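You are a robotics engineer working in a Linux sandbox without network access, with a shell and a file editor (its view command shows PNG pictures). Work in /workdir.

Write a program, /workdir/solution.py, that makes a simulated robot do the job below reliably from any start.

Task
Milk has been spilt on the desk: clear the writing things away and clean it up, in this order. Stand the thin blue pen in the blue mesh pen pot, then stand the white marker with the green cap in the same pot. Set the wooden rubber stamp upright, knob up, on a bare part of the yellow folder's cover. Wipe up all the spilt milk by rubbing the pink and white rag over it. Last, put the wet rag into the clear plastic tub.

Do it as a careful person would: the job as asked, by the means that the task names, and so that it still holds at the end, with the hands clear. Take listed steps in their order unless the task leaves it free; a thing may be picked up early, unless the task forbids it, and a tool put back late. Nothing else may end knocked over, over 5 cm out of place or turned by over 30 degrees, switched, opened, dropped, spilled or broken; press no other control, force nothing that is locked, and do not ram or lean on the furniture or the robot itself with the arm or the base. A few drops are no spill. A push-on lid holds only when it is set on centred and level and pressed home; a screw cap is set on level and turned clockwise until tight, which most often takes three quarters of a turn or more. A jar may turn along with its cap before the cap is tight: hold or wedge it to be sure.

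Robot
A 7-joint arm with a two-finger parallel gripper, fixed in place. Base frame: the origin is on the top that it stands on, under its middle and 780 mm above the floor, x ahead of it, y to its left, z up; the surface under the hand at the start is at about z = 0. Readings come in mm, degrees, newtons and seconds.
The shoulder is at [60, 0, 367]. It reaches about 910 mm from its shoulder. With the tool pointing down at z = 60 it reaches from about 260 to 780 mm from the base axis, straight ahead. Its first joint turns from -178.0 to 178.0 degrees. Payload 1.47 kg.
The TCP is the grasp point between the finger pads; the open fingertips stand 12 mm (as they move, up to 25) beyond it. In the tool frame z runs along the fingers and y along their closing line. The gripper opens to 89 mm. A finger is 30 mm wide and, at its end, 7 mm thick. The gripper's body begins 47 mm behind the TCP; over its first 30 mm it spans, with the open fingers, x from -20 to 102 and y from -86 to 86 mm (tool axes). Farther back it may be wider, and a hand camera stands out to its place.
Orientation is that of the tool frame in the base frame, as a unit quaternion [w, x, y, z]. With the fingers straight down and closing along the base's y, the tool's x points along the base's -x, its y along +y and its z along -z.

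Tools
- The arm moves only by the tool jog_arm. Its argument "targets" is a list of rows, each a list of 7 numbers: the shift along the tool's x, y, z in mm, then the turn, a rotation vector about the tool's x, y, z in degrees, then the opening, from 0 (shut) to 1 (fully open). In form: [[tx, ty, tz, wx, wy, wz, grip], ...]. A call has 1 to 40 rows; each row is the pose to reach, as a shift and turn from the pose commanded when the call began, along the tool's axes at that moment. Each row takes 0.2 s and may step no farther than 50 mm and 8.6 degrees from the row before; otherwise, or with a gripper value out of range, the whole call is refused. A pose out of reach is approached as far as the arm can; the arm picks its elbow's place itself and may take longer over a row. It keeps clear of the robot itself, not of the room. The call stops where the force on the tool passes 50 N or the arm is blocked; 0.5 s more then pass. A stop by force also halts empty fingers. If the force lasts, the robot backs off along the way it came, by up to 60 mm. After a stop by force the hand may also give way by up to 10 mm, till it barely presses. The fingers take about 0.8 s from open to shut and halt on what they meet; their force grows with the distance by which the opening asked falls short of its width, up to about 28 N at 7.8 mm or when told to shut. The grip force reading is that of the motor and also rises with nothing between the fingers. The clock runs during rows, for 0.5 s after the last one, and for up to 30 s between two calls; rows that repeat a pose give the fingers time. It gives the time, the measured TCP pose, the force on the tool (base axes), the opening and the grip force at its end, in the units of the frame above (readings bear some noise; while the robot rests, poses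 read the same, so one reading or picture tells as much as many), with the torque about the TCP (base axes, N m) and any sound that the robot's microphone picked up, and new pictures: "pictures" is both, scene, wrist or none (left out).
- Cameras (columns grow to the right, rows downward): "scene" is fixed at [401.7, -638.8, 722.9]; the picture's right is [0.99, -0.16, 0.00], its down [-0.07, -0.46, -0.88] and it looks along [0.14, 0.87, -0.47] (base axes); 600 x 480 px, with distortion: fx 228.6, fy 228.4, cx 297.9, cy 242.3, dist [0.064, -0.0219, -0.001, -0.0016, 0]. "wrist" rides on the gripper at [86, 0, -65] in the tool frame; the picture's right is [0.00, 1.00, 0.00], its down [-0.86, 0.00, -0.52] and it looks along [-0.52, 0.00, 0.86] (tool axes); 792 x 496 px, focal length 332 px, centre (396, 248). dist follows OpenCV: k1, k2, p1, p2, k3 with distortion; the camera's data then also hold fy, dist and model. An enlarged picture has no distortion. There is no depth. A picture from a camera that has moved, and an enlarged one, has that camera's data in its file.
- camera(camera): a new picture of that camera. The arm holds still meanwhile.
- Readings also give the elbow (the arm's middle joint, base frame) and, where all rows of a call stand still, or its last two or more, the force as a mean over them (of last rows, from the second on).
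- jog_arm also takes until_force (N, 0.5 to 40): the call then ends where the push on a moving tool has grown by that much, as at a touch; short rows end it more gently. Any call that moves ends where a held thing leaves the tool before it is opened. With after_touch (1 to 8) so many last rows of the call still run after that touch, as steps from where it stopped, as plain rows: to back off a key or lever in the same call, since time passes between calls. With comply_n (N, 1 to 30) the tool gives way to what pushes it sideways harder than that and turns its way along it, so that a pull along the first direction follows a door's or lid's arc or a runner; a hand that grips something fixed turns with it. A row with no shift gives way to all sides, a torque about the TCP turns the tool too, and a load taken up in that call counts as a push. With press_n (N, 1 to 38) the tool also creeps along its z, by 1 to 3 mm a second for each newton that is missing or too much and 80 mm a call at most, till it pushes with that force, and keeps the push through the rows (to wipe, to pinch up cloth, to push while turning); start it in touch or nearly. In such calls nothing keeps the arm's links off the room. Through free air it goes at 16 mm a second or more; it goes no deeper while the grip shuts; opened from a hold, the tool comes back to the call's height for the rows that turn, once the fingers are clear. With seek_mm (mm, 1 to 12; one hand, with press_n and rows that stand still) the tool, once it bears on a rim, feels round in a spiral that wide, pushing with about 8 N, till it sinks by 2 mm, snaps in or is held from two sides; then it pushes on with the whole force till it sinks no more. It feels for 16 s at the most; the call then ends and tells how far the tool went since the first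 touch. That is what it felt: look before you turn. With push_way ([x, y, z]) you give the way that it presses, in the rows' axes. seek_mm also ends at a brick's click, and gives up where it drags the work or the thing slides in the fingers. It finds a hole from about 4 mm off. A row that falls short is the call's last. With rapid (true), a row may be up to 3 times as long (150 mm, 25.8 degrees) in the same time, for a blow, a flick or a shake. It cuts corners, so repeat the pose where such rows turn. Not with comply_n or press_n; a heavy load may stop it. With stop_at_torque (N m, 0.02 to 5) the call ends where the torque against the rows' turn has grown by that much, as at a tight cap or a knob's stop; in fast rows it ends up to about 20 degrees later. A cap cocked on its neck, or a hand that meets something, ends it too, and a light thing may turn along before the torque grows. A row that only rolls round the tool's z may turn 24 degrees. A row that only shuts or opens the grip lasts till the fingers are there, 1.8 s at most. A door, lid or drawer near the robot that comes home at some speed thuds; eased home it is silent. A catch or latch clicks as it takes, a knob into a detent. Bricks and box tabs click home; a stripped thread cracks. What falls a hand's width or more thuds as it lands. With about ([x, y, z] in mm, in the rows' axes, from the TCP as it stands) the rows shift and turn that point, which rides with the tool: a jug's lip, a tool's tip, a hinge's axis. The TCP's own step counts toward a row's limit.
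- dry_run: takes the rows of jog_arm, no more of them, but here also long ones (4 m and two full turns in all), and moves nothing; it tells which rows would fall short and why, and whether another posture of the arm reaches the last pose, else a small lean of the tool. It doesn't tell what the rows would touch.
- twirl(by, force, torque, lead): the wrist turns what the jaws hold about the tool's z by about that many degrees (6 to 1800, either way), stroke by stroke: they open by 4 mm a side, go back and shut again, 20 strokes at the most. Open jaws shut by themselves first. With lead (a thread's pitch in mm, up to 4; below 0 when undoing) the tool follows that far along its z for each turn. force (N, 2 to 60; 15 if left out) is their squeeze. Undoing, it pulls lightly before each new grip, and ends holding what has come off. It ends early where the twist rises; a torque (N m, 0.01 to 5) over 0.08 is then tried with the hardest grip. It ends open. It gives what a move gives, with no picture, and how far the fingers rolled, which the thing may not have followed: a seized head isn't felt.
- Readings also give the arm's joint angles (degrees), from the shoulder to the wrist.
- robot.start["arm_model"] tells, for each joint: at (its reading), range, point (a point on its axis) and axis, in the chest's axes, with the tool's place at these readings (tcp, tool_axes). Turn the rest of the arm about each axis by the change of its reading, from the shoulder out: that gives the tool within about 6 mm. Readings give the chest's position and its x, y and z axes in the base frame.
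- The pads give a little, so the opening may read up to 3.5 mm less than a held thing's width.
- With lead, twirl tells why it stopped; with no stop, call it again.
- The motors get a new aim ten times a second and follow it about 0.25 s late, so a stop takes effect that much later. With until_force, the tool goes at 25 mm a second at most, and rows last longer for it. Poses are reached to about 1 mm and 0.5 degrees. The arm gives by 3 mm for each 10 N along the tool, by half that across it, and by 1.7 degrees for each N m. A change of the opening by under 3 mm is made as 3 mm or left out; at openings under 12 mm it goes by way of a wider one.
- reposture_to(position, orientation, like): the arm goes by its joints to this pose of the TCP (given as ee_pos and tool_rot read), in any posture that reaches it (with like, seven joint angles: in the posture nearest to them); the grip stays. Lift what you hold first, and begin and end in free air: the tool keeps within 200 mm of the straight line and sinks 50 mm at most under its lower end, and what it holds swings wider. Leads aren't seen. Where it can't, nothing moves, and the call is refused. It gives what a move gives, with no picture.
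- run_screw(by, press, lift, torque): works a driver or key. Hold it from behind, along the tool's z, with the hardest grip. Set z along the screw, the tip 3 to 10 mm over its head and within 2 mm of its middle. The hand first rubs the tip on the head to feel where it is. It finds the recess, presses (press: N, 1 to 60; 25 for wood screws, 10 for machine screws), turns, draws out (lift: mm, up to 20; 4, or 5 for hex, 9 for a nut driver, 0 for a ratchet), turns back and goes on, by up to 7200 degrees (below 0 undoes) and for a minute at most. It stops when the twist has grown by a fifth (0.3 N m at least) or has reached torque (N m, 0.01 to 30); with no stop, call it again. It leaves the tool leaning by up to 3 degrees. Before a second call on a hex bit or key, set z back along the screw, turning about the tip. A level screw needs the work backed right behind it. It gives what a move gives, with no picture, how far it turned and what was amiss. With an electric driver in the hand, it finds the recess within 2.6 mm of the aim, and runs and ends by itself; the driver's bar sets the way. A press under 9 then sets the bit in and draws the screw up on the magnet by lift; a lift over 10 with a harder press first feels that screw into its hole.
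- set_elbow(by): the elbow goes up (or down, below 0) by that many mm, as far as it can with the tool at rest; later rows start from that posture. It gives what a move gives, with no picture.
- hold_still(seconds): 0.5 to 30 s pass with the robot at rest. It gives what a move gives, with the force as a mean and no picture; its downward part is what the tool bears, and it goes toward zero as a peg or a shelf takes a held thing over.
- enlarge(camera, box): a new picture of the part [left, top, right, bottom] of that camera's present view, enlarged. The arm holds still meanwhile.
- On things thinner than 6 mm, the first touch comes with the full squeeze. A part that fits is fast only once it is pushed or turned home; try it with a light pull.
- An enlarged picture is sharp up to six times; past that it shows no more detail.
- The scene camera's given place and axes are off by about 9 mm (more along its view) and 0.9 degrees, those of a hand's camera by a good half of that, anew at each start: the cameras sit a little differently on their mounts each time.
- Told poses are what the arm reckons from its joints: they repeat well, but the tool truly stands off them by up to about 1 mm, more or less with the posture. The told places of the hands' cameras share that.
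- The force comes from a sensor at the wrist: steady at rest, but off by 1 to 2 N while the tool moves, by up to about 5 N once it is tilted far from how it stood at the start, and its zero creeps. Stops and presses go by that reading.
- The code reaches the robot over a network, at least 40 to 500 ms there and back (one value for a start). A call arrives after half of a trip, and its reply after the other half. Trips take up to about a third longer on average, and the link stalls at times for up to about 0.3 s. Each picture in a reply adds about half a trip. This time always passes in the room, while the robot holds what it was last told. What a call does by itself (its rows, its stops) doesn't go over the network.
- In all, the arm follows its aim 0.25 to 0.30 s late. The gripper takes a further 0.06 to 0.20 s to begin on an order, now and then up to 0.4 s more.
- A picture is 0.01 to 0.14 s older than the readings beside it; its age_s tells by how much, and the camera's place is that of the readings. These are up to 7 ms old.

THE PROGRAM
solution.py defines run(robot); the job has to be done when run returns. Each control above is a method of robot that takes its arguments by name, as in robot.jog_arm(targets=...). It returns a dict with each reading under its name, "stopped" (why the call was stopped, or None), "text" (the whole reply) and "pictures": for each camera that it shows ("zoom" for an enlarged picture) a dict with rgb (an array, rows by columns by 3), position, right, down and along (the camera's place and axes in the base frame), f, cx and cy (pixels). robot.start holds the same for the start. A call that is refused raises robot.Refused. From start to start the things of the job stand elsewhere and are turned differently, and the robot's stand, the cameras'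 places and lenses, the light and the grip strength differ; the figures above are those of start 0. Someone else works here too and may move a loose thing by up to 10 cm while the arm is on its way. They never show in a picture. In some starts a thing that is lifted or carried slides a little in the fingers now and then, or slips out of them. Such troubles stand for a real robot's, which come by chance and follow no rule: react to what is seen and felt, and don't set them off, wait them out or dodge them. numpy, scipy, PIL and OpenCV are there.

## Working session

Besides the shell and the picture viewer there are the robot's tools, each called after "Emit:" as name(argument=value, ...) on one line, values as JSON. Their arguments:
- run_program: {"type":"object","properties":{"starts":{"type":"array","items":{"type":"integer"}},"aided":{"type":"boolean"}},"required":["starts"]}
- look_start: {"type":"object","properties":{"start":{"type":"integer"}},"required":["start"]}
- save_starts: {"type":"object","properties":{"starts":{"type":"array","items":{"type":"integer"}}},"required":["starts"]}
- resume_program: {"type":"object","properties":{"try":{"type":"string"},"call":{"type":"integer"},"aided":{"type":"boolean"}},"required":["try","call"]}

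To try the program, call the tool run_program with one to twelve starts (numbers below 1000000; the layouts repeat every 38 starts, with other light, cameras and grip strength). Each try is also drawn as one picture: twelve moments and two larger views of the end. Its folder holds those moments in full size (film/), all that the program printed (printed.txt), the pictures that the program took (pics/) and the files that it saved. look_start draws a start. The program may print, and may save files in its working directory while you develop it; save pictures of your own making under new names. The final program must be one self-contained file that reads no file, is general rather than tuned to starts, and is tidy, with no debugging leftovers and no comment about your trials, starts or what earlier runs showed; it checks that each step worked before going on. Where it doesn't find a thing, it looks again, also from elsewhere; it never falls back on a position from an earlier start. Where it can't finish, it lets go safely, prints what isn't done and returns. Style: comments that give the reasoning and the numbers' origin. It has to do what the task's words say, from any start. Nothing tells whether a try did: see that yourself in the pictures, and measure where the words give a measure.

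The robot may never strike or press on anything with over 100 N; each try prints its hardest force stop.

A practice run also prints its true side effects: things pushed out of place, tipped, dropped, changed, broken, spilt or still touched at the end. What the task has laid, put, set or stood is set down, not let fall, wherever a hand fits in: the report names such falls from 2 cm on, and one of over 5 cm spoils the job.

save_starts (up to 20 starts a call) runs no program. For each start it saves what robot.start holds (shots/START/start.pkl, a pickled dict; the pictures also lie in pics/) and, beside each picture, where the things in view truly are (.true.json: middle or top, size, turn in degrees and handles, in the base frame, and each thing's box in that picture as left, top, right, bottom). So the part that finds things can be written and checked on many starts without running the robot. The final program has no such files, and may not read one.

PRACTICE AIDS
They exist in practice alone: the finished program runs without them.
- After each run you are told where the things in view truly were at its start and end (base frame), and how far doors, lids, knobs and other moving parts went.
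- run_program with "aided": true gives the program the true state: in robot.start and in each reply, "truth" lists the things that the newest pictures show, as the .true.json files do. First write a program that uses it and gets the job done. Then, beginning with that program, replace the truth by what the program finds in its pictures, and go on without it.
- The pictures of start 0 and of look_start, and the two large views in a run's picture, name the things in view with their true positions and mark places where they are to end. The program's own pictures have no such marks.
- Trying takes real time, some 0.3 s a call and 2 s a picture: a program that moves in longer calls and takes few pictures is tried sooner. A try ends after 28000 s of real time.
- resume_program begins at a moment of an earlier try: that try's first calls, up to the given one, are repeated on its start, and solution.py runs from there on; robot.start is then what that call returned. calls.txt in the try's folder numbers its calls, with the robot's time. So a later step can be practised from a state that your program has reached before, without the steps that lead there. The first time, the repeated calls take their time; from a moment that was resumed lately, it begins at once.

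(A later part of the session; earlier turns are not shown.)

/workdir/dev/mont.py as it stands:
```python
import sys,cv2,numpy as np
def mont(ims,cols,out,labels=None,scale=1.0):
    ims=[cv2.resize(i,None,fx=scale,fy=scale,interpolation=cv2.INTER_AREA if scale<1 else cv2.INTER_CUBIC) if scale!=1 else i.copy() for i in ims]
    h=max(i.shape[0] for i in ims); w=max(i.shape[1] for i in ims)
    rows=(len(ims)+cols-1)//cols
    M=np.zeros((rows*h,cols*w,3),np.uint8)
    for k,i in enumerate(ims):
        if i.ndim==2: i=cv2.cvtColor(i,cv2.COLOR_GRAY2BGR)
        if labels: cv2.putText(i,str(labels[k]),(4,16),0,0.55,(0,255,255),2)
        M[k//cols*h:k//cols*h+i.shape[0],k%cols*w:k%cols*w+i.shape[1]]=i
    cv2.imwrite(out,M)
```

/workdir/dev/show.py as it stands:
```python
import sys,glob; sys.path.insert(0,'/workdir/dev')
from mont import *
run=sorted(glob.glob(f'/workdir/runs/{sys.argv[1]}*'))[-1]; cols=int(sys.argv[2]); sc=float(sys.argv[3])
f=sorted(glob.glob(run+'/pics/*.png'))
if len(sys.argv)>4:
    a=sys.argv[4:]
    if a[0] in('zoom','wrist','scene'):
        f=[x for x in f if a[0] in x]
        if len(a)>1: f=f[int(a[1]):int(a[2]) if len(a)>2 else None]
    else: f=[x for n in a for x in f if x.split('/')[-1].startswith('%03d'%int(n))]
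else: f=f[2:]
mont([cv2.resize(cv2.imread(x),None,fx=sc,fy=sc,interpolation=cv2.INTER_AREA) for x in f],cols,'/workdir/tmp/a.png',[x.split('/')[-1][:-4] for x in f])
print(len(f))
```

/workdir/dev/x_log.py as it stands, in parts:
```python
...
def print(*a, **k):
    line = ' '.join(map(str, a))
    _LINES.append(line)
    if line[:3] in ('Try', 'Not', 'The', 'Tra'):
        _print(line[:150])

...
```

View /workdir/tmp/a.png

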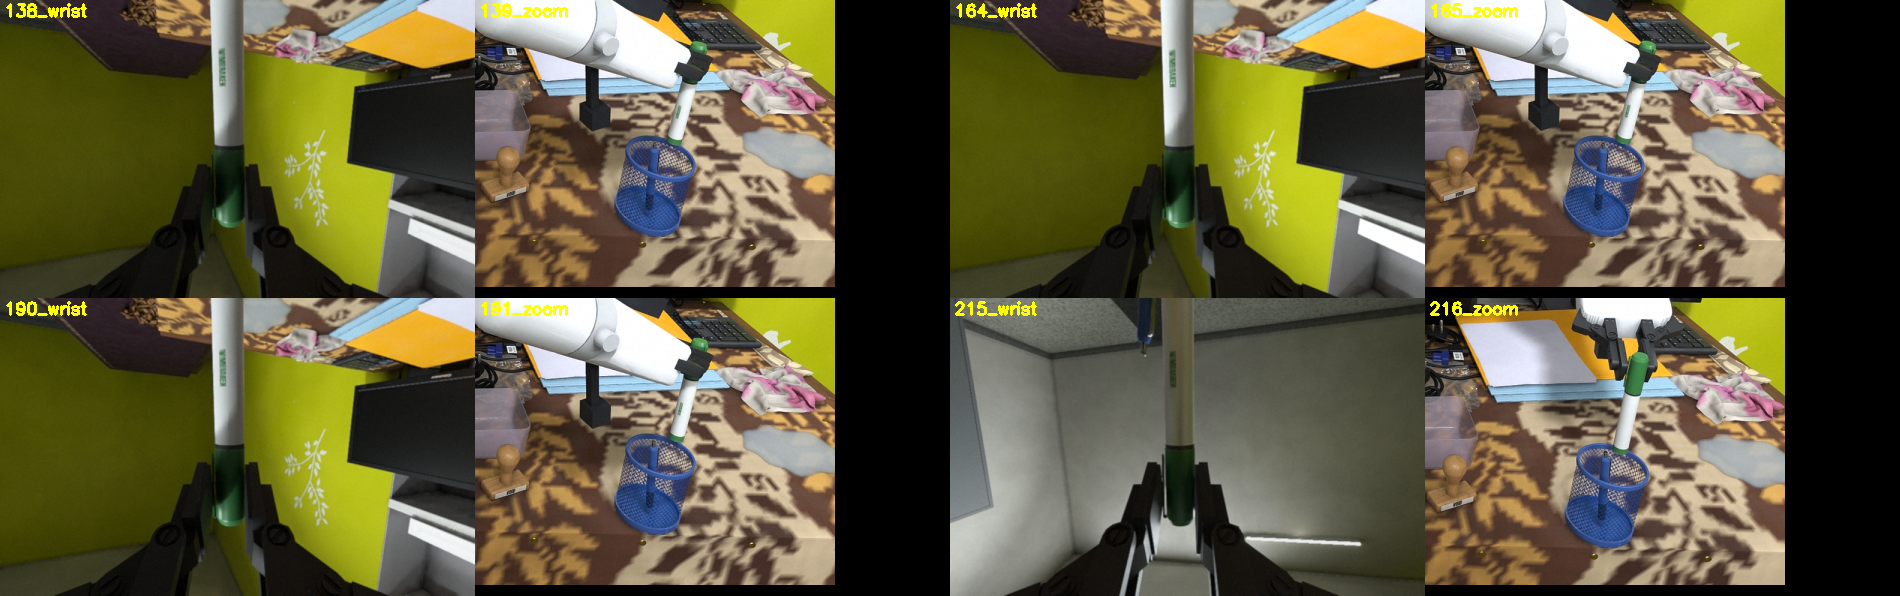

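```bash
cd /workdir && cat runs/023_start1012/pics/139_zoom.json | head -50; cat > solution.py <<'EOF'
import numpy as np
def run(robot):
    s = robot.start
    print({k: s[k] for k in ("ee_pos", "tool_rot", "ft_force", "ft_torque", "gripper_width", "stopped")})
    r = robot.hold_still(seconds=1)
    print({k: r[k] for k in ("ee_pos", "ft_force", "ft_torque")})
    r = robot.camera(camera="scene")
    for t in r.get("truth", []):
        print(t)
    pic = r["pictures"]["scene"]
    p = np.array(r["ee_pos"], float); p[2] = 60
    d = p - np.array(pic["position"])
    u = pic["cx"] + pic["f"] * (d @ np.array(pic["right"])) / (d @ np.array(pic["along"]))
    v = pic["cy"] + pic["f"] * (d @ np.array(pic["down"])) / (d @ np.array(pic["along"]))
    robot.enlarge(camera="scene", box=[int(u - 60), int(v - 48), int(u + 60), int(v + 48)])
    robot.camera(camera="wrist")
EOF
```

```text
{"position": [219.7, -638.4, 563.5], "right": [0.9996, 0.0276, 0.0], "down": [0.0116, -0.4208, -0.9071], "along": [-0.025, 0.9067, -0.421], "f": 893.5, "cx": -114.4, "cy": 15.6, "age_s": 0.122}
```

Emit:
resume_program(try="023_start1012", call=117, aided=true)

```text
start 1012: the program crashed; ended at 210 s after 2 calls; force stops 0; side effects: marker is still touched; picture: runs/024_start1012/film.png
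truly, at the start (base frame, mm): pen middle [827.0, -62.0, 5.0], turned -30.0 degrees; pen pot middle [526.0, -84.0, 49.0], turned 28.0 degrees; marker pen middle [698.0, 37.0, 9.0], turned 62.0 degrees; rubber stamp middle [340.0, -50.0, 39.0], turned 23.0 degrees; yellow folder middle [603.0, 370.0, 25.0], turned 6.0 degrees; pink rag middle [867.0, 219.0, 8.0], its own corners [[801.0, 137.0, 1.0], [923.0, 185.0, 1.0], [942.0, 296.0, 5.0], [790.0, 297.0, 1.0]], 46% lying open; clear tub middle [302.0, 61.0, 30.0], turned -87.0 degrees; computer case middle [325.0, 544.0, 145.0], turned -5.0 degrees; document wallet middle [300.0, 750.0, 474.0], turned -3.0 degrees; document wallet middle [304.0, 750.0, 482.0], turned 0.0 degrees; document wallet middle [308.0, 750.0, 490.0], turned 3.0 degrees; small bubble wrap scrap middle [255.0, 315.0, 18.0], its own corners [[240.0, 261.0, 10.0], [308.0, 296.0, 29.0], [269.0, 368.0, 7.0], [202.0, 331.0, 3.0]], 95% lying open; far lead plug middle [375.0, 429.0, 20.0], turned 150.0 degrees; far power lead middle [354.0, 420.0, 6.0]; computer video plug middle [163.0, 580.0, 75.0], turned -95.0 degrees; near video lead plug middle [369.0, 337.0, 8.0], turned -98.0 degrees
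truly, at the end (base frame, mm): pen middle [515.0, -102.0, 71.0], turned 37.0 degrees; pen pot middle [526.0, -84.0, 49.0], turned 28.0 degrees; marker pen middle [542.0, -81.0, 90.0], turned 53.0 degrees; rubber stamp middle [340.0, -50.0, 39.0], turned 23.0 degrees; yellow folder middle [603.0, 370.0, 25.0], turned 6.0 degrees; pink rag middle [867.0, 219.0, 8.0], its own corners [[801.0, 137.0, 1.0], [923.0, 185.0, 1.0], [942.0, 296.0, 5.0], [790.0, 297.0, 1.0]], 46% lying open; clear tub middle [302.0, 61.0, 30.0], turned -87.0 degrees; near power lead middle [296.0, 236.0, 6.0]; video lead middle [496.0, 307.0, 4.0]; crumpled plastic bag middle [312.0, 246.0, 4.0], its own corners [[209.0, 159.0, 7.0], [398.0, 169.0, 0.0], [416.0, 330.0, 1.0], [216.0, 328.0, 0.0]], 80% lying open; near lead plug middle [317.0, 259.0, 20.0], turned 125.0 degrees; lower blue folder middle [613.0, 323.0, 14.0], turned 4.0 degrees; lower blue folder cover middle [612.0, 324.0, 16.0], turned to -0.0 degrees (shut 0.0, open 178.0); bottom paper sheet middle [537.0, 338.0, 25.0], its own corners [[446.0, 226.0, 14.0], [642.0, 239.0, 15.0], [628.0, 450.0, 36.0], [432.0, 436.0, 35.0]], 100% lying open; top paper sheet middle [535.0, 339.0, 26.0], its own corners [[449.0, 224.0, 14.0], [644.0, 244.0, 16.0], [622.0, 454.0, 37.0], [427.0, 433.0, 35.0]], 100% lying open; upper blue folder middle [606.0, 338.0, 19.0], turned 4.0 degrees
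truly, parts that move: lower blue folder cover turns from 0 (shut) to 178 (open) degrees: -0 at the start, -0 to -0 on the way, -0 at the end; upper blue folder cover turns from 0 (shut) to 178 (open) degrees: -0 at the start, -0 to -0 on the way, -0 at the end; yellow folder cover turns from 0 (shut) to 178 (open) degrees: -0 at the start, -0 to -0 on the way, -0 at the end; right key slides from 0 (shut) to 3 (open) mm: -0 at the start, -0 to -0 on the way, -0 at the end; number pad zero key slides from 0 (shut) to 3 (open) mm: -0 at the start, -0 to -0 on the way, -0 at the end; number pad dot key slides from 0 (shut) to 3 (open) mm: -0 at the start, -0 to -0 on the way, -0 at the end; up key slides from 0 (shut) to 3 (open) mm: -0 at the start, -0 to -0 on the way, -0 at the end; number pad one key slides from 0 (shut) to 3 (open) mm: -0 at the start, -0 to -0 on the way, -0 at the end
ze': [110.0, 160.0, 60.0], 'yaw': -87.0, 'tilt': 0, 'foot_top_z': [0.0, 60.0]}
{'name': 'near power lead', 'centre': [296.0, 236.0, 6.0], 'corners': [[235.0, 298.0, 8.0], [237.0, 229.0, 5.0], [343.0, 193.0, 4.0], [356.0, 267.0, 9.0]], 'top_z': 15.0}
{'name': 'video lead', 'centre': [496.0, 307.0, 4.0], 'corners': [[238.0, 357.0, 7.0], [238.0, 357.0, 7.0], [727.0, 297.0, 3.0], [731.0, 325.0, 3.0]], 'top_z': 11.0}
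{'name': 'crumpled plastic bag', 'centre': [312.0, 246.0, 4.0], 'corners': [[416.0, 330.0, 1.0], [215.0, 335.0, 0.0], [209.0, 159.0, 7.0], [403.0, 156.0, 5.0]], 'top_z': 21.0, 'own_corners': [[209.0, 159.0, 7.0], [398.0, 169.0, 0.0], [416.0, 330.0, 1.0], [216.0, 328.0, 0.0]], 'lies_open': 0.8}
{'name': 'near lead plug', 'centre': [317.0, 259.0, 20.0], 'size': [42.0, 56.0, 39.0], 'yaw': 125.0, 'tilt': 180, 'foot_top_z': [0.0, 39.0]}
{'name': 'lower blue folder', 'centre': [613.0, 323.0, 14.0], 'size': [338.0, 240.0, 1.0], 'yaw': 4.0, 'tilt': 6, 'foot_top_z': [0.0, 27.0]}
{'name': 'lower blue folder cover', 'centre': [612.0, 324.0, 16.0], 'handles': [[704.0, 446.0, 28.0]], 'moves': 'turns', 'axis': [1.0, 0.07, 0.01], 'pivot': [621.0, 206.0, 4.0], 'now': -0.0, 'shut_open': [0.0, 178.0]}
{'name': 'bottom paper sheet', 'centre': [537.0, 338.0, 25.0], 'corners': [[628.0, 450.0, 36.0], [432.0, 436.0, 35.0], [446.0, 226.0, 14.0], [642.0, 239.0, 15.0]], 'top_z': 36.0, 'own_corners': [[446.0, 226.0, 14.0], [642.0, 239.0, 15.0], [628.0, 450.0, 36.0], [432.0, 436.0, 35.0]], 'lies_open': 1.0}
{'name': 'top paper sheet', 'centre': [535.0, 339.0, 26.0], 'corners': [[622.0, 454.0, 37.0], [427.0, 433.0, 35.0], [449.0, 224.0, 14.0], [644.0, 244.0, 16.0]], 'top_z': 37.0, 'own_corners': [[449.0, 224.0, 14.0], [644.0, 244.0, 16.0], [622.0, 454.0, 37.0], [427.0, 433.0, 35.0]], 'lies_open': 1.0}
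{'name': 'middle paper sheet', 'centre': [535.0, 340.0, 26.0], 'corners': [[617.0, 458.0, 37.0], [423.0, 431.0, 35.0], [452.0, 222.0, 14.0], [646.0, 248.0, 17.0]], 'top_z': 37.0, 'own_corners': [[452.0, 222.0, 14.0], [646.0, 248.0, 17.0], [617.0, 458.0, 37.0], [423.0, 431.0, 35.0]], 'lies_open': 1.0}
Traceback (most recent call last):
  File "solution.py", line 11, in run
    p = np.array(r["ee_pos"], float); p[2] = 60
                 ~^^^^^^^^^^
KeyError: 'ee_pos'
```

```bash
cd /workdir && head -c 2500 runs/024_start1012/printed.txt; cat > solution.py <<'EOF'
import numpy as np
def run(robot):
    r = robot.hold_still(seconds=1)
    print({k: r[k] for k in ("ee_pos", "tool_rot", "ft_force", "ft_torque", "gripper_width")})
    c = robot.camera(camera="scene")
    pic = c["pictures"]["scene"]
    p = np.array(r["ee_pos"], float); p[2] = 60; p[0] -= 40
    d = p - np.array(pic["position"])
    u = pic["cx"] + pic["f"] * (d @ np.array(pic["right"])) / (d @ np.array(pic["along"]))
    v = pic["cy"] + pic["f"] * (d @ np.array(pic["down"])) / (d @ np.array(pic["along"]))
    robot.enlarge(camera="scene", box=[int(u - 60), int(v - 48), int(u + 60), int(v + 48)])
    robot.camera(camera="wrist")
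EOF
```

```text
{'ee_pos': [522.6, -85.4, 142.1], 'tool_rot': [0.535, -0.158, 0.826, 0.08], 'ft_force': [0.4, 0.0, -0.1], 'ft_torque': [0.0, 0.04, 0.02], 'gripper_width': 20.4, 'stopped': "stopped in row 22: the force on the tool changed by as much as was asked; the commanded pose now lies on the row's line, as far along as the tool got"}
{'ee_pos': [523.0, -85.3, 142.4], 'ft_force': [0.2, 0.1, -0.2], 'ft_torque': [-0.01, 0.02, -0.01]}
{'name': 'pen', 'centre': [515.0, -102.0, 71.0], 'size': [142.0, 12.0, 10.0], 'yaw': 37.0, 'tilt': 76, 'foot_top_z': [2.0, 141.0]}
{'name': 'pen pot', 'centre': [526.0, -84.0, 49.0], 'size': [80.0, 80.0, 98.0], 'yaw': 28.0, 'tilt': 0, 'foot_top_z': [0.0, 98.0]}
{'name': 'marker pen', 'centre': [542.0, -81.0, 90.0], 'size': [135.0, 20.0, 18.0], 'yaw': 53.0, 'tilt': 85, 'foot_top_z': [21.0, 158.0]}
{'name': 'rubber stamp', 'centre': [340.0, -50.0, 39.0], 'size': [62.0, 32.0, 78.0], 'yaw': 23.0, 'tilt': 0, 'foot_top_z': [0.0, 78.0], 'handles': [[340.0, -50.0, 61.0]]}
{'name': 'yellow folder', 'centre': [603.0, 370.0, 25.0], 'size': [350.0, 249.0, 1.0], 'yaw': 6.0, 'tilt': 6, 'foot_top_z': [11.0, 40.0]}
{'name': 'pink rag', 'centre': [867.0, 219.0, 8.0], 'corners': [[942.0, 296.0, 5.0], [790.0, 297.0, 1.0], [801.0, 137.0, 1.0], [933.0, 173.0, 13.0]], 'top_z': 28.0, 'own_corners': [[801.0, 137.0, 1.0], [923.0, 185.0, 1.0], [942.0, 296.0, 5.0], [790.0, 297.0, 1.0]], 'lies_open': 0.46}
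{'name': 'clear tub', 'centre': [302.0, 61.0, 30.0], 'size': [110.0, 160.0, 60.0], 'yaw': -87.0, 'tilt': 0, 'foot_top_z': [0.0, 60.0]}
{'name': 'near power lead', 'centre': [296.0, 236.0, 6.0], 'corners': [[235.0, 298.0, 8.0], [237.0, 229.0, 5.0], [343.0, 193.0, 4.0], [356.0, 267.0, 9.0]], 'top_z': 15.0}
{'name': 'video lead', 'centre': [496.0, 307.0, 4.0], 'corners': [[238.0, 357.0, 7.0], [238.0, 357.0, 7.0], [727.0, 297.0, 3.0], [731.0, 325.0, 3.0]], 'top_z': 11.0}
{'name': 'crumpled plastic bag', 'centre': [312.0, 246.0, 4.0], 'corners': [[416.0, 330.0, 1.0], [215.0, 335.0, 0.0], [209.0, 159.0, 7.0], [403.0, 156.0, 5.0]], 'top_z': 21.0, 'own_corners': [[209.0, 159.0, 7.0], [398.0, 169.0, 0.0], [416.0, 330.0, 1.0], [216.0, 328.0, 0.0]], 'lies_open': 0.8}
{'name': 'near lead plug', 'centre': [317.0, 259.0, 20.0], 'size': [42.0, 56.0, 39.0], 'yaw': 125.0, 'tilt': 180, 'foot_top_z': [0.0, 39.0]}
{'name': 'lower blue folder', 'centre': [613.0, 323.0, 14.0], 'size': [338.0, 240.0, 1.0], 'yaw': 4.0, 'tilt': 6, 'foot_top_z': [0.0, 27.0]}
{'name': 'lower blue folder cover
```

Emit:
resume_program(try="023_start1012", call=117)

```text
start 1012: the program ran to its end; ended at 210 s after 4 calls; force stops 0; side effects: marker is still touched; picture: runs/025_start1012/film.png
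truly, at the start (base frame, mm): pen middle [827.0, -62.0, 5.0], turned -30.0 degrees; pen pot middle [526.0, -84.0, 49.0], turned 28.0 degrees; marker pen middle [698.0, 37.0, 9.0], turned 62.0 degrees; rubber stamp middle [340.0, -50.0, 39.0], turned 23.0 degrees; yellow folder middle [603.0, 370.0, 25.0], turned 6.0 degrees; pink rag middle [867.0, 219.0, 8.0], its own corners [[801.0, 137.0, 1.0], [923.0, 185.0, 1.0], [942.0, 296.0, 5.0], [790.0, 297.0, 1.0]], 46% lying open; clear tub middle [302.0, 61.0, 30.0], turned -87.0 degrees; computer case middle [325.0, 544.0, 145.0], turned -5.0 degrees; document wallet middle [300.0, 750.0, 474.0], turned -3.0 degrees; document wallet middle [304.0, 750.0, 482.0], turned 0.0 degrees; document wallet middle [308.0, 750.0, 490.0], turned 3.0 degrees; small bubble wrap scrap middle [255.0, 315.0, 18.0], its own corners [[240.0, 261.0, 10.0], [308.0, 296.0, 29.0], [269.0, 368.0, 7.0], [202.0, 331.0, 3.0]], 95% lying open; far lead plug middle [375.0, 429.0, 20.0], turned 150.0 degrees; far power lead middle [354.0, 420.0, 6.0]; computer video plug middle [163.0, 580.0, 75.0], turned -95.0 degrees; near video lead plug middle [369.0, 337.0, 8.0], turned -98.0 degrees
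truly, at the end (base frame, mm): pen middle [515.0, -102.0, 71.0], turned 37.0 degrees; pen pot middle [526.0, -84.0, 49.0], turned 28.0 degrees; marker pen middle [542.0, -81.0, 90.0], turned 53.0 degrees; rubber stamp middle [340.0, -50.0, 39.0], turned 23.0 degrees; yellow folder middle [603.0, 370.0, 25.0], turned 6.0 degrees; pink rag middle [867.0, 219.0, 8.0], its own corners [[801.0, 137.0, 1.0], [923.0, 185.0, 1.0], [942.0, 296.0, 5.0], [790.0, 297.0, 1.0]], 46% lying open; clear tub middle [302.0, 61.0, 30.0], turned -87.0 degrees; near power lead middle [296.0, 236.0, 6.0]; video lead middle [496.0, 307.0, 4.0]; crumpled plastic bag middle [312.0, 246.0, 4.0], its own corners [[209.0, 159.0, 7.0], [398.0, 169.0, 0.0], [416.0, 330.0, 1.0], [216.0, 328.0, 0.0]], 80% lying open; near lead plug middle [317.0, 259.0, 20.0], turned 125.0 degrees; lower blue folder middle [613.0, 323.0, 14.0], turned 4.0 degrees; lower blue folder cover middle [612.0, 324.0, 16.0], turned to -0.0 degrees (shut 0.0, open 178.0); bottom paper sheet middle [537.0, 338.0, 25.0], its own corners [[446.0, 226.0, 14.0], [642.0, 239.0, 15.0], [628.0, 450.0, 36.0], [432.0, 436.0, 35.0]], 100% lying open; top paper sheet middle [535.0, 339.0, 26.0], its own corners [[449.0, 224.0, 14.0], [644.0, 244.0, 16.0], [622.0, 454.0, 37.0], [427.0, 433.0, 35.0]], 100% lying open; upper blue folder middle [606.0, 338.0, 19.0], turned 4.0 degrees
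truly, parts that move: lower blue folder cover turns from 0 (shut) to 178 (open) degrees: -0 at the start, -0 to -0 on the way, -0 at the end
{'ee_pos': [523.0, -85.3, 142.4], 'tool_rot': [0.535, -0.158, 0.826, 0.08], 'ft_force': [0.2, 0.1, -0.2], 'ft_torque': [-0.01, 0.02, -0.01], 'gripper_width': 20.4}
```

```bash
cd /workdir && cp bak/solution_v1.py solution.py && ls runs/025_start1012/pics runs/025_start1012 && python dev/show.py 025_start1012 2 1.0 zoom
```

```text
runs/025_start1012:
calls.txt
film
film.png
pics
printed.txt
solution.py

runs/025_start1012/pics:
144_scene.json
144_scene.png
145_zoom.json
145_zoom.png
146_wrist.json
146_wrist.png
1
```

View /workdir/tmp/a.png

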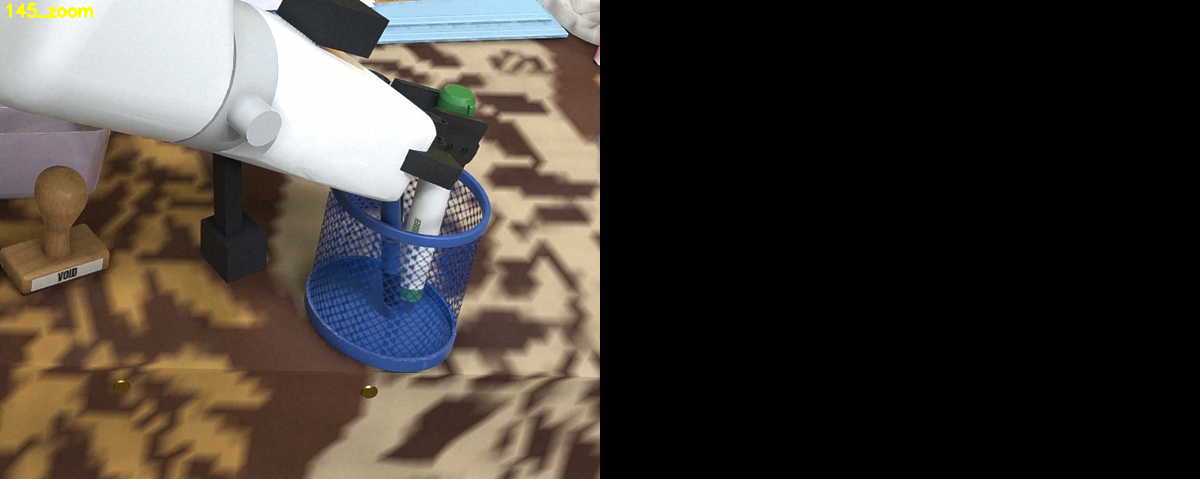

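```bash
cd /workdir && ls src dev && cat src/p5*
```

```text
dev:
build.sh
camu.py
colours.py
crops.py
ed.py
endcheck.py
endpics.py
keys.py
kin0.py
lib.py
lv.py
maps.py
mont.py
prof.py
r240.py
r_same.py
replay.py
show.py
t_dbg.py
t_find.py
t_glance.py
t_glance2.py
t_plan.py
t_ragarea.py
t_regrip.py
t_regrip2.py
t_rub.py
t_stamp.py
t_tub.py
t_wipe.py
tidy.py
x_base.py
x_log.py
x_self.py
x_survey.py
x_try.py

src:
p1_geometry.py
p2_arm.py
p3_view.py
p4_find.py
p5_scene.py
p6_plan.py
p7_eyes.py
p8_job.py
p9_run.py


# ----------------------------------------------------------------------------------
# What is known of the desk
# ----------------------------------------------------------------------------------

def onto(plane, points):
    """The points, moved up or down into the x-y plane of a pose."""
    return points - UP * dot(points - plane.pos, plane.rot[:, 2]) / plane.rot[2, 2]


def yellow_area(views, plane):
    """The points of the plane that the largest yellow patch covers."""
    chart = Chart(np.array([400.0, 0.0, 0.0]), 900, 4.0)
    points = onto(plane, chart.points)
    yellows = patches(overlay(views, "yellow", points) > 0.5)
    return points[yellows[0]] if yellows else np.zeros((0, 3))


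def folder_outline(views, plane):
    """The folder's pose in a plane, from the oblong round its yellow; None unless it all shows."""
    points = yellow_area(views, plane)
    if len(points) < 500:
        return None
    middle, sides, angle = cv2.minAreaRect(points[:, :2].astype(np.float32))
    if np.any(np.abs(np.sort(sides)[::-1] / 2 - FOLDER.half) > 20):
        return None
    centre, along = onto(plane, at_height(middle, 0)), heading(angle + 90 * (sides[0] < sides[1]))
    return Pose(centre, frame(plane.rot[:, 2], np.cross(UP, along * np.sign(along @ centre))))


def cover_plane(views, folder):
    """The plane in which all views show the yellow's outline at the same place."""
    grid = np.stack(combinations(range(-190, 191, 3), range(-140, 141, 3), 0), -1)
    points = folder.pos + grid @ folder.rot.T
    yellows = [blur(view.colour("yellow"), 1.5) for view in views]
    seen = np.array([view.sample(blur(view.clear, 4), points) > 0.99 for view in views])

    def plane(terms):
        return Pose(at_height(folder.pos, terms[0]), frame([*terms[1:] / 100, 1], folder.rot[:, 1]))

    def discord(terms):
        shown = seen * [v.sample(y, onto(plane(terms), points)) for v, y in zip(views, yellows)]
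        return (seen * (shown - shown.sum(0) / np.maximum(seen.sum(0), 1)) ** 2).sum()

    simplex = [folder.pos[2], 0, 0] + np.vstack([np.zeros(3), 8 * np.eye(3)])
    return plane(optimize.minimize(discord, simplex[0], method="Nelder-Mead", options={
        "initial_simplex": simplex, "xatol": 0.2, "fatol": 1.0}).x)


def colour_cast(views, folder):
    """The (red, yellow) of the white paper on the folder, where it isn't overexposed."""
    grid = np.stack(combinations(*[range(-110, 111, 6)] * 2, 0), -1)
    points, samples = folder.pos + grid @ folder.rot.T, []
    for view in views:
        logs = view.sample(view.logs, points)[view.sample(view.clear, points) > 0.99]
        samples.append(logs[(length(logs[:, :2]) < 0.25) & (logs[:, 2] > 4) & (logs[:, 2] < 5.45)])
    samples = np.vstack(samples)
    return np.median(samples[:, :2], 0) if len(samples) > 30 else np.zeros(2)


class Scene:
    """The latest pose of each rigid thing, and the areas that paper, rag and milk cover."""

    def __init__(self, folder):
        self.poses = {FOLDER: folder}
        self.room = Pose(level(folder.pos), turn(UP, bearing(folder.rot[:, 0])))
        self.chart = Chart(self.in_room(-80, -200), 560, 2.5)
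        self.survey, self.lost = [], []      # the latest survey's views, and what they didn't show
        self.earlier = {}                    # the fixed camera's views of each thing where it is
        self.bare = self.top = self.rag = self.milk = self.wettable = None
        # Behind the folders stand a computer and a screen, 300 mm high. On the robot's side
        # of them lie plugs and leads up to 62 mm high, on the other side a keyboard.
        self.fixtures = STAND + [
            block(self.in_room(-100, 400), self.room.rot, np.array([700, 305, 330])),
            block(self.in_room(-440, -10), self.room.rot, np.array([255, 150, 62])),
            block(self.in_room(290, 50), self.room.rot, np.array([105, 75, 32]))]
        local = (self.chart.points - self.room.pos) @ self.room.rot
        self.in_range = (np.abs(local[..., :2] - [-100, -210]) < [460, 340]).all(-1) \
            & (gap(self.fixtures, self.chart.points[..., None, :] + 20 * UP, 0) > 0)

    def in_room(self, x, y, z=0.0):
        """A point given from the folder's middle, along its long side and across."""
        return self.room.pos + self.room.rot @ [x, y, z]

    def solids(self, *without):
        return self.fixtures + [thing.solid(pose) for thing, pose in self.poses.items()
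                                if thing not in without]

    def on_cover(self, points):
        return onto(self.poses[FOLDER], points)

    def inside_cover(self, points):
        folder = self.poses[FOLDER]
        local = (self.on_cover(points) - folder.pos) @ folder.rot[:, :2]
        return -outside(np.abs(local) - FOLDER.half)

    def bare_room(self, points):
        """How far the points lie from the paper and from the cover's edge."""
        return lookup(self.bare, self.chart.cell(points))

    def free_spots(self, wet):
        """Places all over the desk, and how far each lies from its edge, the wet and all things."""
        room = self.chart.depth(self.top if wet is None else self.top & ~wet)[::6, ::6]
        spots = self.chart.points[::6, ::6][room > 0]
        return spots, np.minimum(room[room > 0], gap(self.solids(), spots[:, None] + 10 * UP, 0))

    def ground(self, thing):
        """The height of what a thing lies on."""
        spheres = carried(self.poses[thing], thing.spheres)
        return max((spheres[:, 2] - spheres[:, 3]).min(), 0.0)

    def in_pot(self, stick):
        """Whether the stick's foot is on the pot's floor and its head stands out of the mouth."""
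        if not isinstance(stick, Stick) or stick not in self.poses or POT not in self.poses:
            return False
        (foot, head), pot = stick.ends(self.poses[stick]), self.poses[POT].pos
        if foot[2] > 25 or head[2] < POT.height:
            return False
        at_rim = foot + (head - foot) * (POT.height - foot[2]) / (head[2] - foot[2])
        return max(length(level(foot - pot)), length(level(at_rim - pot))) < POT.radius + 4

    def on_bare_cover(self, stamp):
        """Whether the stamp stands upright with all its sole on the yellow."""
        pose, signs = self.poses[stamp], np.stack(combinations([-1, 1], [-1, 1], 0), -1)
        corners = pose.pos + signs * stamp.half @ pose.rot.T
        return pose.rot[2, 2] > 0.95 and (self.bare_room(corners) > 0).all()

    # Finding. One view tells only how a thing has slid about; several tell its height too.

    def prepare(self, thing, views):
        for view in views:
            if thing is STAMP and "raised wood" not in view.maps:
                view.mark_raised_wood(self.survey)

    def best_fit(self, thing, views):
        return max(self.fits(thing, views), key=lambda each: each.score, default=Fit(None, 0.0))

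    def search(self, thing, views):
        """Notes the thing's best fit in these views, if it is good enough; tells whether it is."""
        best = self.best_fit(thing, views)
        if best.score > thing.sure:
            self.note(thing, best.pose)
        return best.score > thing.sure

    def has_moved(self, thing, close, fixed):
        """Whether the hand's views miss a thing, or the fixed camera's show it changed.

        Shadows and glare change up to a quarter of its contrast, a shift by 6 mm over 0.4 of it.
        """
        if thing is FOLDER:
            return self.cover_has_moved(close + fixed)
        if self.in_pot(thing):
            return False
        pose, earlier = pick(self.poses[thing], None), self.earlier.get(thing, [])
        self.prepare(thing, close + fixed + earlier)
        if earlier and any(change_since(thing, pose, view, earlier) > 0.35 for view in fixed):
            return True
        return any(score(thing, pose, [view]) < 0.25 * thing.sure
                   for view in close if share_in_view(thing, pose, view) > 0.8)

    def follow_pot(self, views, fixed):
        """Finds the pot again at a glance; no other thing shows clearly enough for that."""
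        self.earlier[POT] = fixed
        return self.search(POT, views)

    def note(self, thing, pose):
        """What stands in the pot moves with it."""
        if thing is POT:
            for stick in filter(self.in_pot, (PEN, MARKER)):
                self.poses[stick] = shifted(self.poses[stick], pose.pos - self.poses[POT].pos)
        self.poses[thing] = pose

    def seeds(self, thing, views, colour, height, size, count):
        """Likely places of a coloured part. Between surveys, things move by 100 mm at most."""
        allowed = self.chart.grown(self.top, 15) & self.in_range
        if thing in self.poses and views is not self.survey:
            allowed = allowed & (length(level(self.chart.points - self.poses[thing].pos)) < 180)
        values = np.zeros(allowed.shape, np.float32)
        values[allowed] = overlay(views, colour, self.chart.points[allowed] + height * UP)
        return peaks(self.chart, values, size, count) + height * UP

    def fits(self, thing, views):
        """The best fit for each way in which the thing may rest."""
        starts = [pick(self.poses[thing], None)] if thing in self.poses else []
        if thing is POT:
            starts.append(spread(self.seeds(POT, views, "blue", 0, 70, 5), np.eye(3)[None]))
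        elif thing is TUB:
            starts.append(spread(self.seeds(TUB, views, "lilac", 0, 110, 4), yaws(15, 180)))
        elif thing is STAMP:
            starts += self.stamp_starts(views)
        else:
            starts.append(spread(self.seeds(thing, views, thing.colour, thing.radius, 20, 25),
                                 yaws(10) @ turn([0, 1, 0], 90.0), thing.coloured))
        fits = [fit(thing, poses, views, SLIDING) for poses in starts if len(poses.pos)]
        # An unusual way of resting has to earn its place by a clearly better score.
        if thing is STAMP:
            return [Fit(pose, value - 0.1 * (pose.rot[2, 2] < 0.5)) for pose, value in fits]
        if isinstance(thing, Stick) and not any(each.score > 0.7 for each in fits):
            if len(views) > 1:
                fits += [Fit(pose, value - 0.06) for pose, value in self.propped_fits(thing, views)]
            if len(views) > 2 and POT in self.poses:
                fits.append(fit_in_pot(thing, self.poses[POT], views))
        return fits

    def stamp_starts(self, views):
        """Upright or on its side, on the desk or on the cover."""
        self.prepare(STAMP, views)
        folder, starts = self.poses[FOLDER], []
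        lying = yaws(15) @ turn([1, 0, 0], 90.0)
        for rots, height in ((yaws(30, 180), STAMP.knob), (lying, STAMP.radius)):
            knobs = self.seeds(STAMP, views, "raised wood", height, 28, 12)
            starts.append(spread(knobs[self.inside_cover(knobs) < 0], rots, STAMP.knob))
            knobs = self.seeds(STAMP, views, "raised wood", height + folder.pos[2], 28, 12)
            knobs = self.on_cover(knobs[self.inside_cover(knobs) > 0]) + height * UP
            starts.append(spread(knobs, folder.rot @ rots, STAMP.knob))
        return starts

    def propped_fits(self, stick, views):
        """A fit for a stick that lies on top of something, if there is one."""
        points = np.vstack([self.seeds(stick, views, stick.colour, z, 20, 10) for z in (20, 40)])
        pitches = turn([0, 1, 0], np.array([70.0, 90.0, 110.0]))
        starts = spread(points, (yaws(15)[:, None] @ pitches).reshape(-1, 3, 3), stick.coloured)
        fits = [fit(stick, starts, views, FLOATING, 2)] if len(points) else []
        return [each for each in fits if stick.ends(each.pose)[0][2] > -6]

    def map_cover(self, views):
        """Fits the cover's slope, and maps how much bare room there is round each spot of it."""
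        found = folder_outline(views, cover_plane(views, self.poses[FOLDER]))
        if found is None:
            raise Trouble("the yellow folder can't be made out")
        self.poses[FOLDER] = found
        yellow = overlay(views, "yellow", self.on_cover(self.chart.points)) > 0.5
        self.bare = self.chart.depth(self.chart.closed(yellow, 5)).astype(np.float32)

    def cover_has_moved(self, views):
        """Whether the yellow is gone from a fifth of where it lay bare; low views can't tell."""
        views = [view for view in views if view.place[2] > 250]
        points = self.on_cover(self.chart.points[self.bare > 5])
        seen = sum(view.sample(view.clear, points) for view in views) > 0.99
        return np.mean(seen & (overlay(views, "yellow", points) < 0.3)) > 0.2

    def map_top(self, views):
        """The desk's top is where all views show its cloth; the overhang shows in only a few."""
        chart = self.chart
        seen = sum(view.sample(view.clear, chart.points) for view in views) > 1.5
        cloth = (overlay(views, "cloth", chart.points) > 0.85) & seen & self.in_range
        self.top = chart.hull(chart.opened(cloth, 20) | (self.inside_cover(chart.points) > -20))

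    def map_milk(self, views):
        """The spill is a smooth white patch with desk cloth all round it."""
        chart = self.chart
        white = overlay(views, "white", chart.points) > 0.5
        cloth = (overlay(views, "cloth", chart.points) > 0.5) & self.in_range
        smooth = overlay(views, "smooth", chart.points) > 0.5
        # Opening by 14 mm removes the marker's barrel and the flat parts of the rag.
        for core in patches(chart.opened(white & smooth, 14)):
            patch = chart.grown(core, 25) & white
            around = chart.grown(patch, 18) & ~chart.grown(patch, 6)
            if (cloth & (self.inside_cover(chart.points) < 0))[around].mean() > 0.6:
                self.milk = patch
                # Milk may be pushed onto the cloth round it; what is pale there now is no milk.
                self.wettable = chart.grown(patch, 70) & chart.grown(self.top, -5) \
                    & chart.closed(cloth | patch, 12)
                return

    def in_sight(self, eye, points):
        """Whether nothing stands between the points on the desk and the eye."""
        rays = points[:, None] + unit(eye - points)[:, None] * np.arange(0.0, 280, 6)[:, None]
        return gap(self.solids(), rays, 0) > 4

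    def milk_seen(self, views):
        """The milk that the views agree on; the wet cloth's glare shows in one view at a time."""
        points, milk = self.chart.points[self.wettable], np.zeros_like(self.wettable)
        seen = [view.sample(view.clear, points) * self.in_sight(view.place, points)
                for view in views]
        milky = [view.sample(view.colour("milky"), points) for view in views]
        milk[self.wettable] = np.multiply(seen, milky).sum(0) / np.maximum(np.sum(seen, 0), 1) > 0.6
        return self.chart.opened(milk, 2.5)

    def rag_area(self, views, height):
        """The pink and white patch with the most pink, as it shows at a height; or None."""
        chart = self.chart
        points = chart.points + height * UP
        pink = overlay(views, "pink", points) * self.in_range
        white = overlay(views, "ivory", points) * (chart.grown(pink > 0.25, 45) & self.top)
        if self.milk is not None:
            white[chart.grown(self.milk, 4)] = 0
        whole = chart.opened(chart.closed(pink + white > 0.4, 7), 8)
        rag = max(patches(whole), key=lambda patch: pink[patch].sum(), default=whole)
        return rag if chart.area(pink * rag) > 150 else None

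    def map_rag(self, views):
        self.rag = self.rag_area(views, 10)      # about the height of its folds

    def rag_has_moved(self, views):
        """Whether the desk's cloth now shows where the rag lay."""
        return overlay(views, "cloth", self.chart.points[self.rag] + 10 * UP).mean() > 0.4

    def rag_in_tub(self, views):
        """Whether the rag shows in the tub, and neither beside it nor over its rim."""
        beyond = TUB.beyond_rim(self.poses[TUB], self.chart.points) > 6
        areas = [rag for rag in (self.rag_area(views, z) for z in (15, 45)) if rag is not None]
        return bool(areas) and all(self.chart.area(rag & beyond) < 250 for rag in areas)
```

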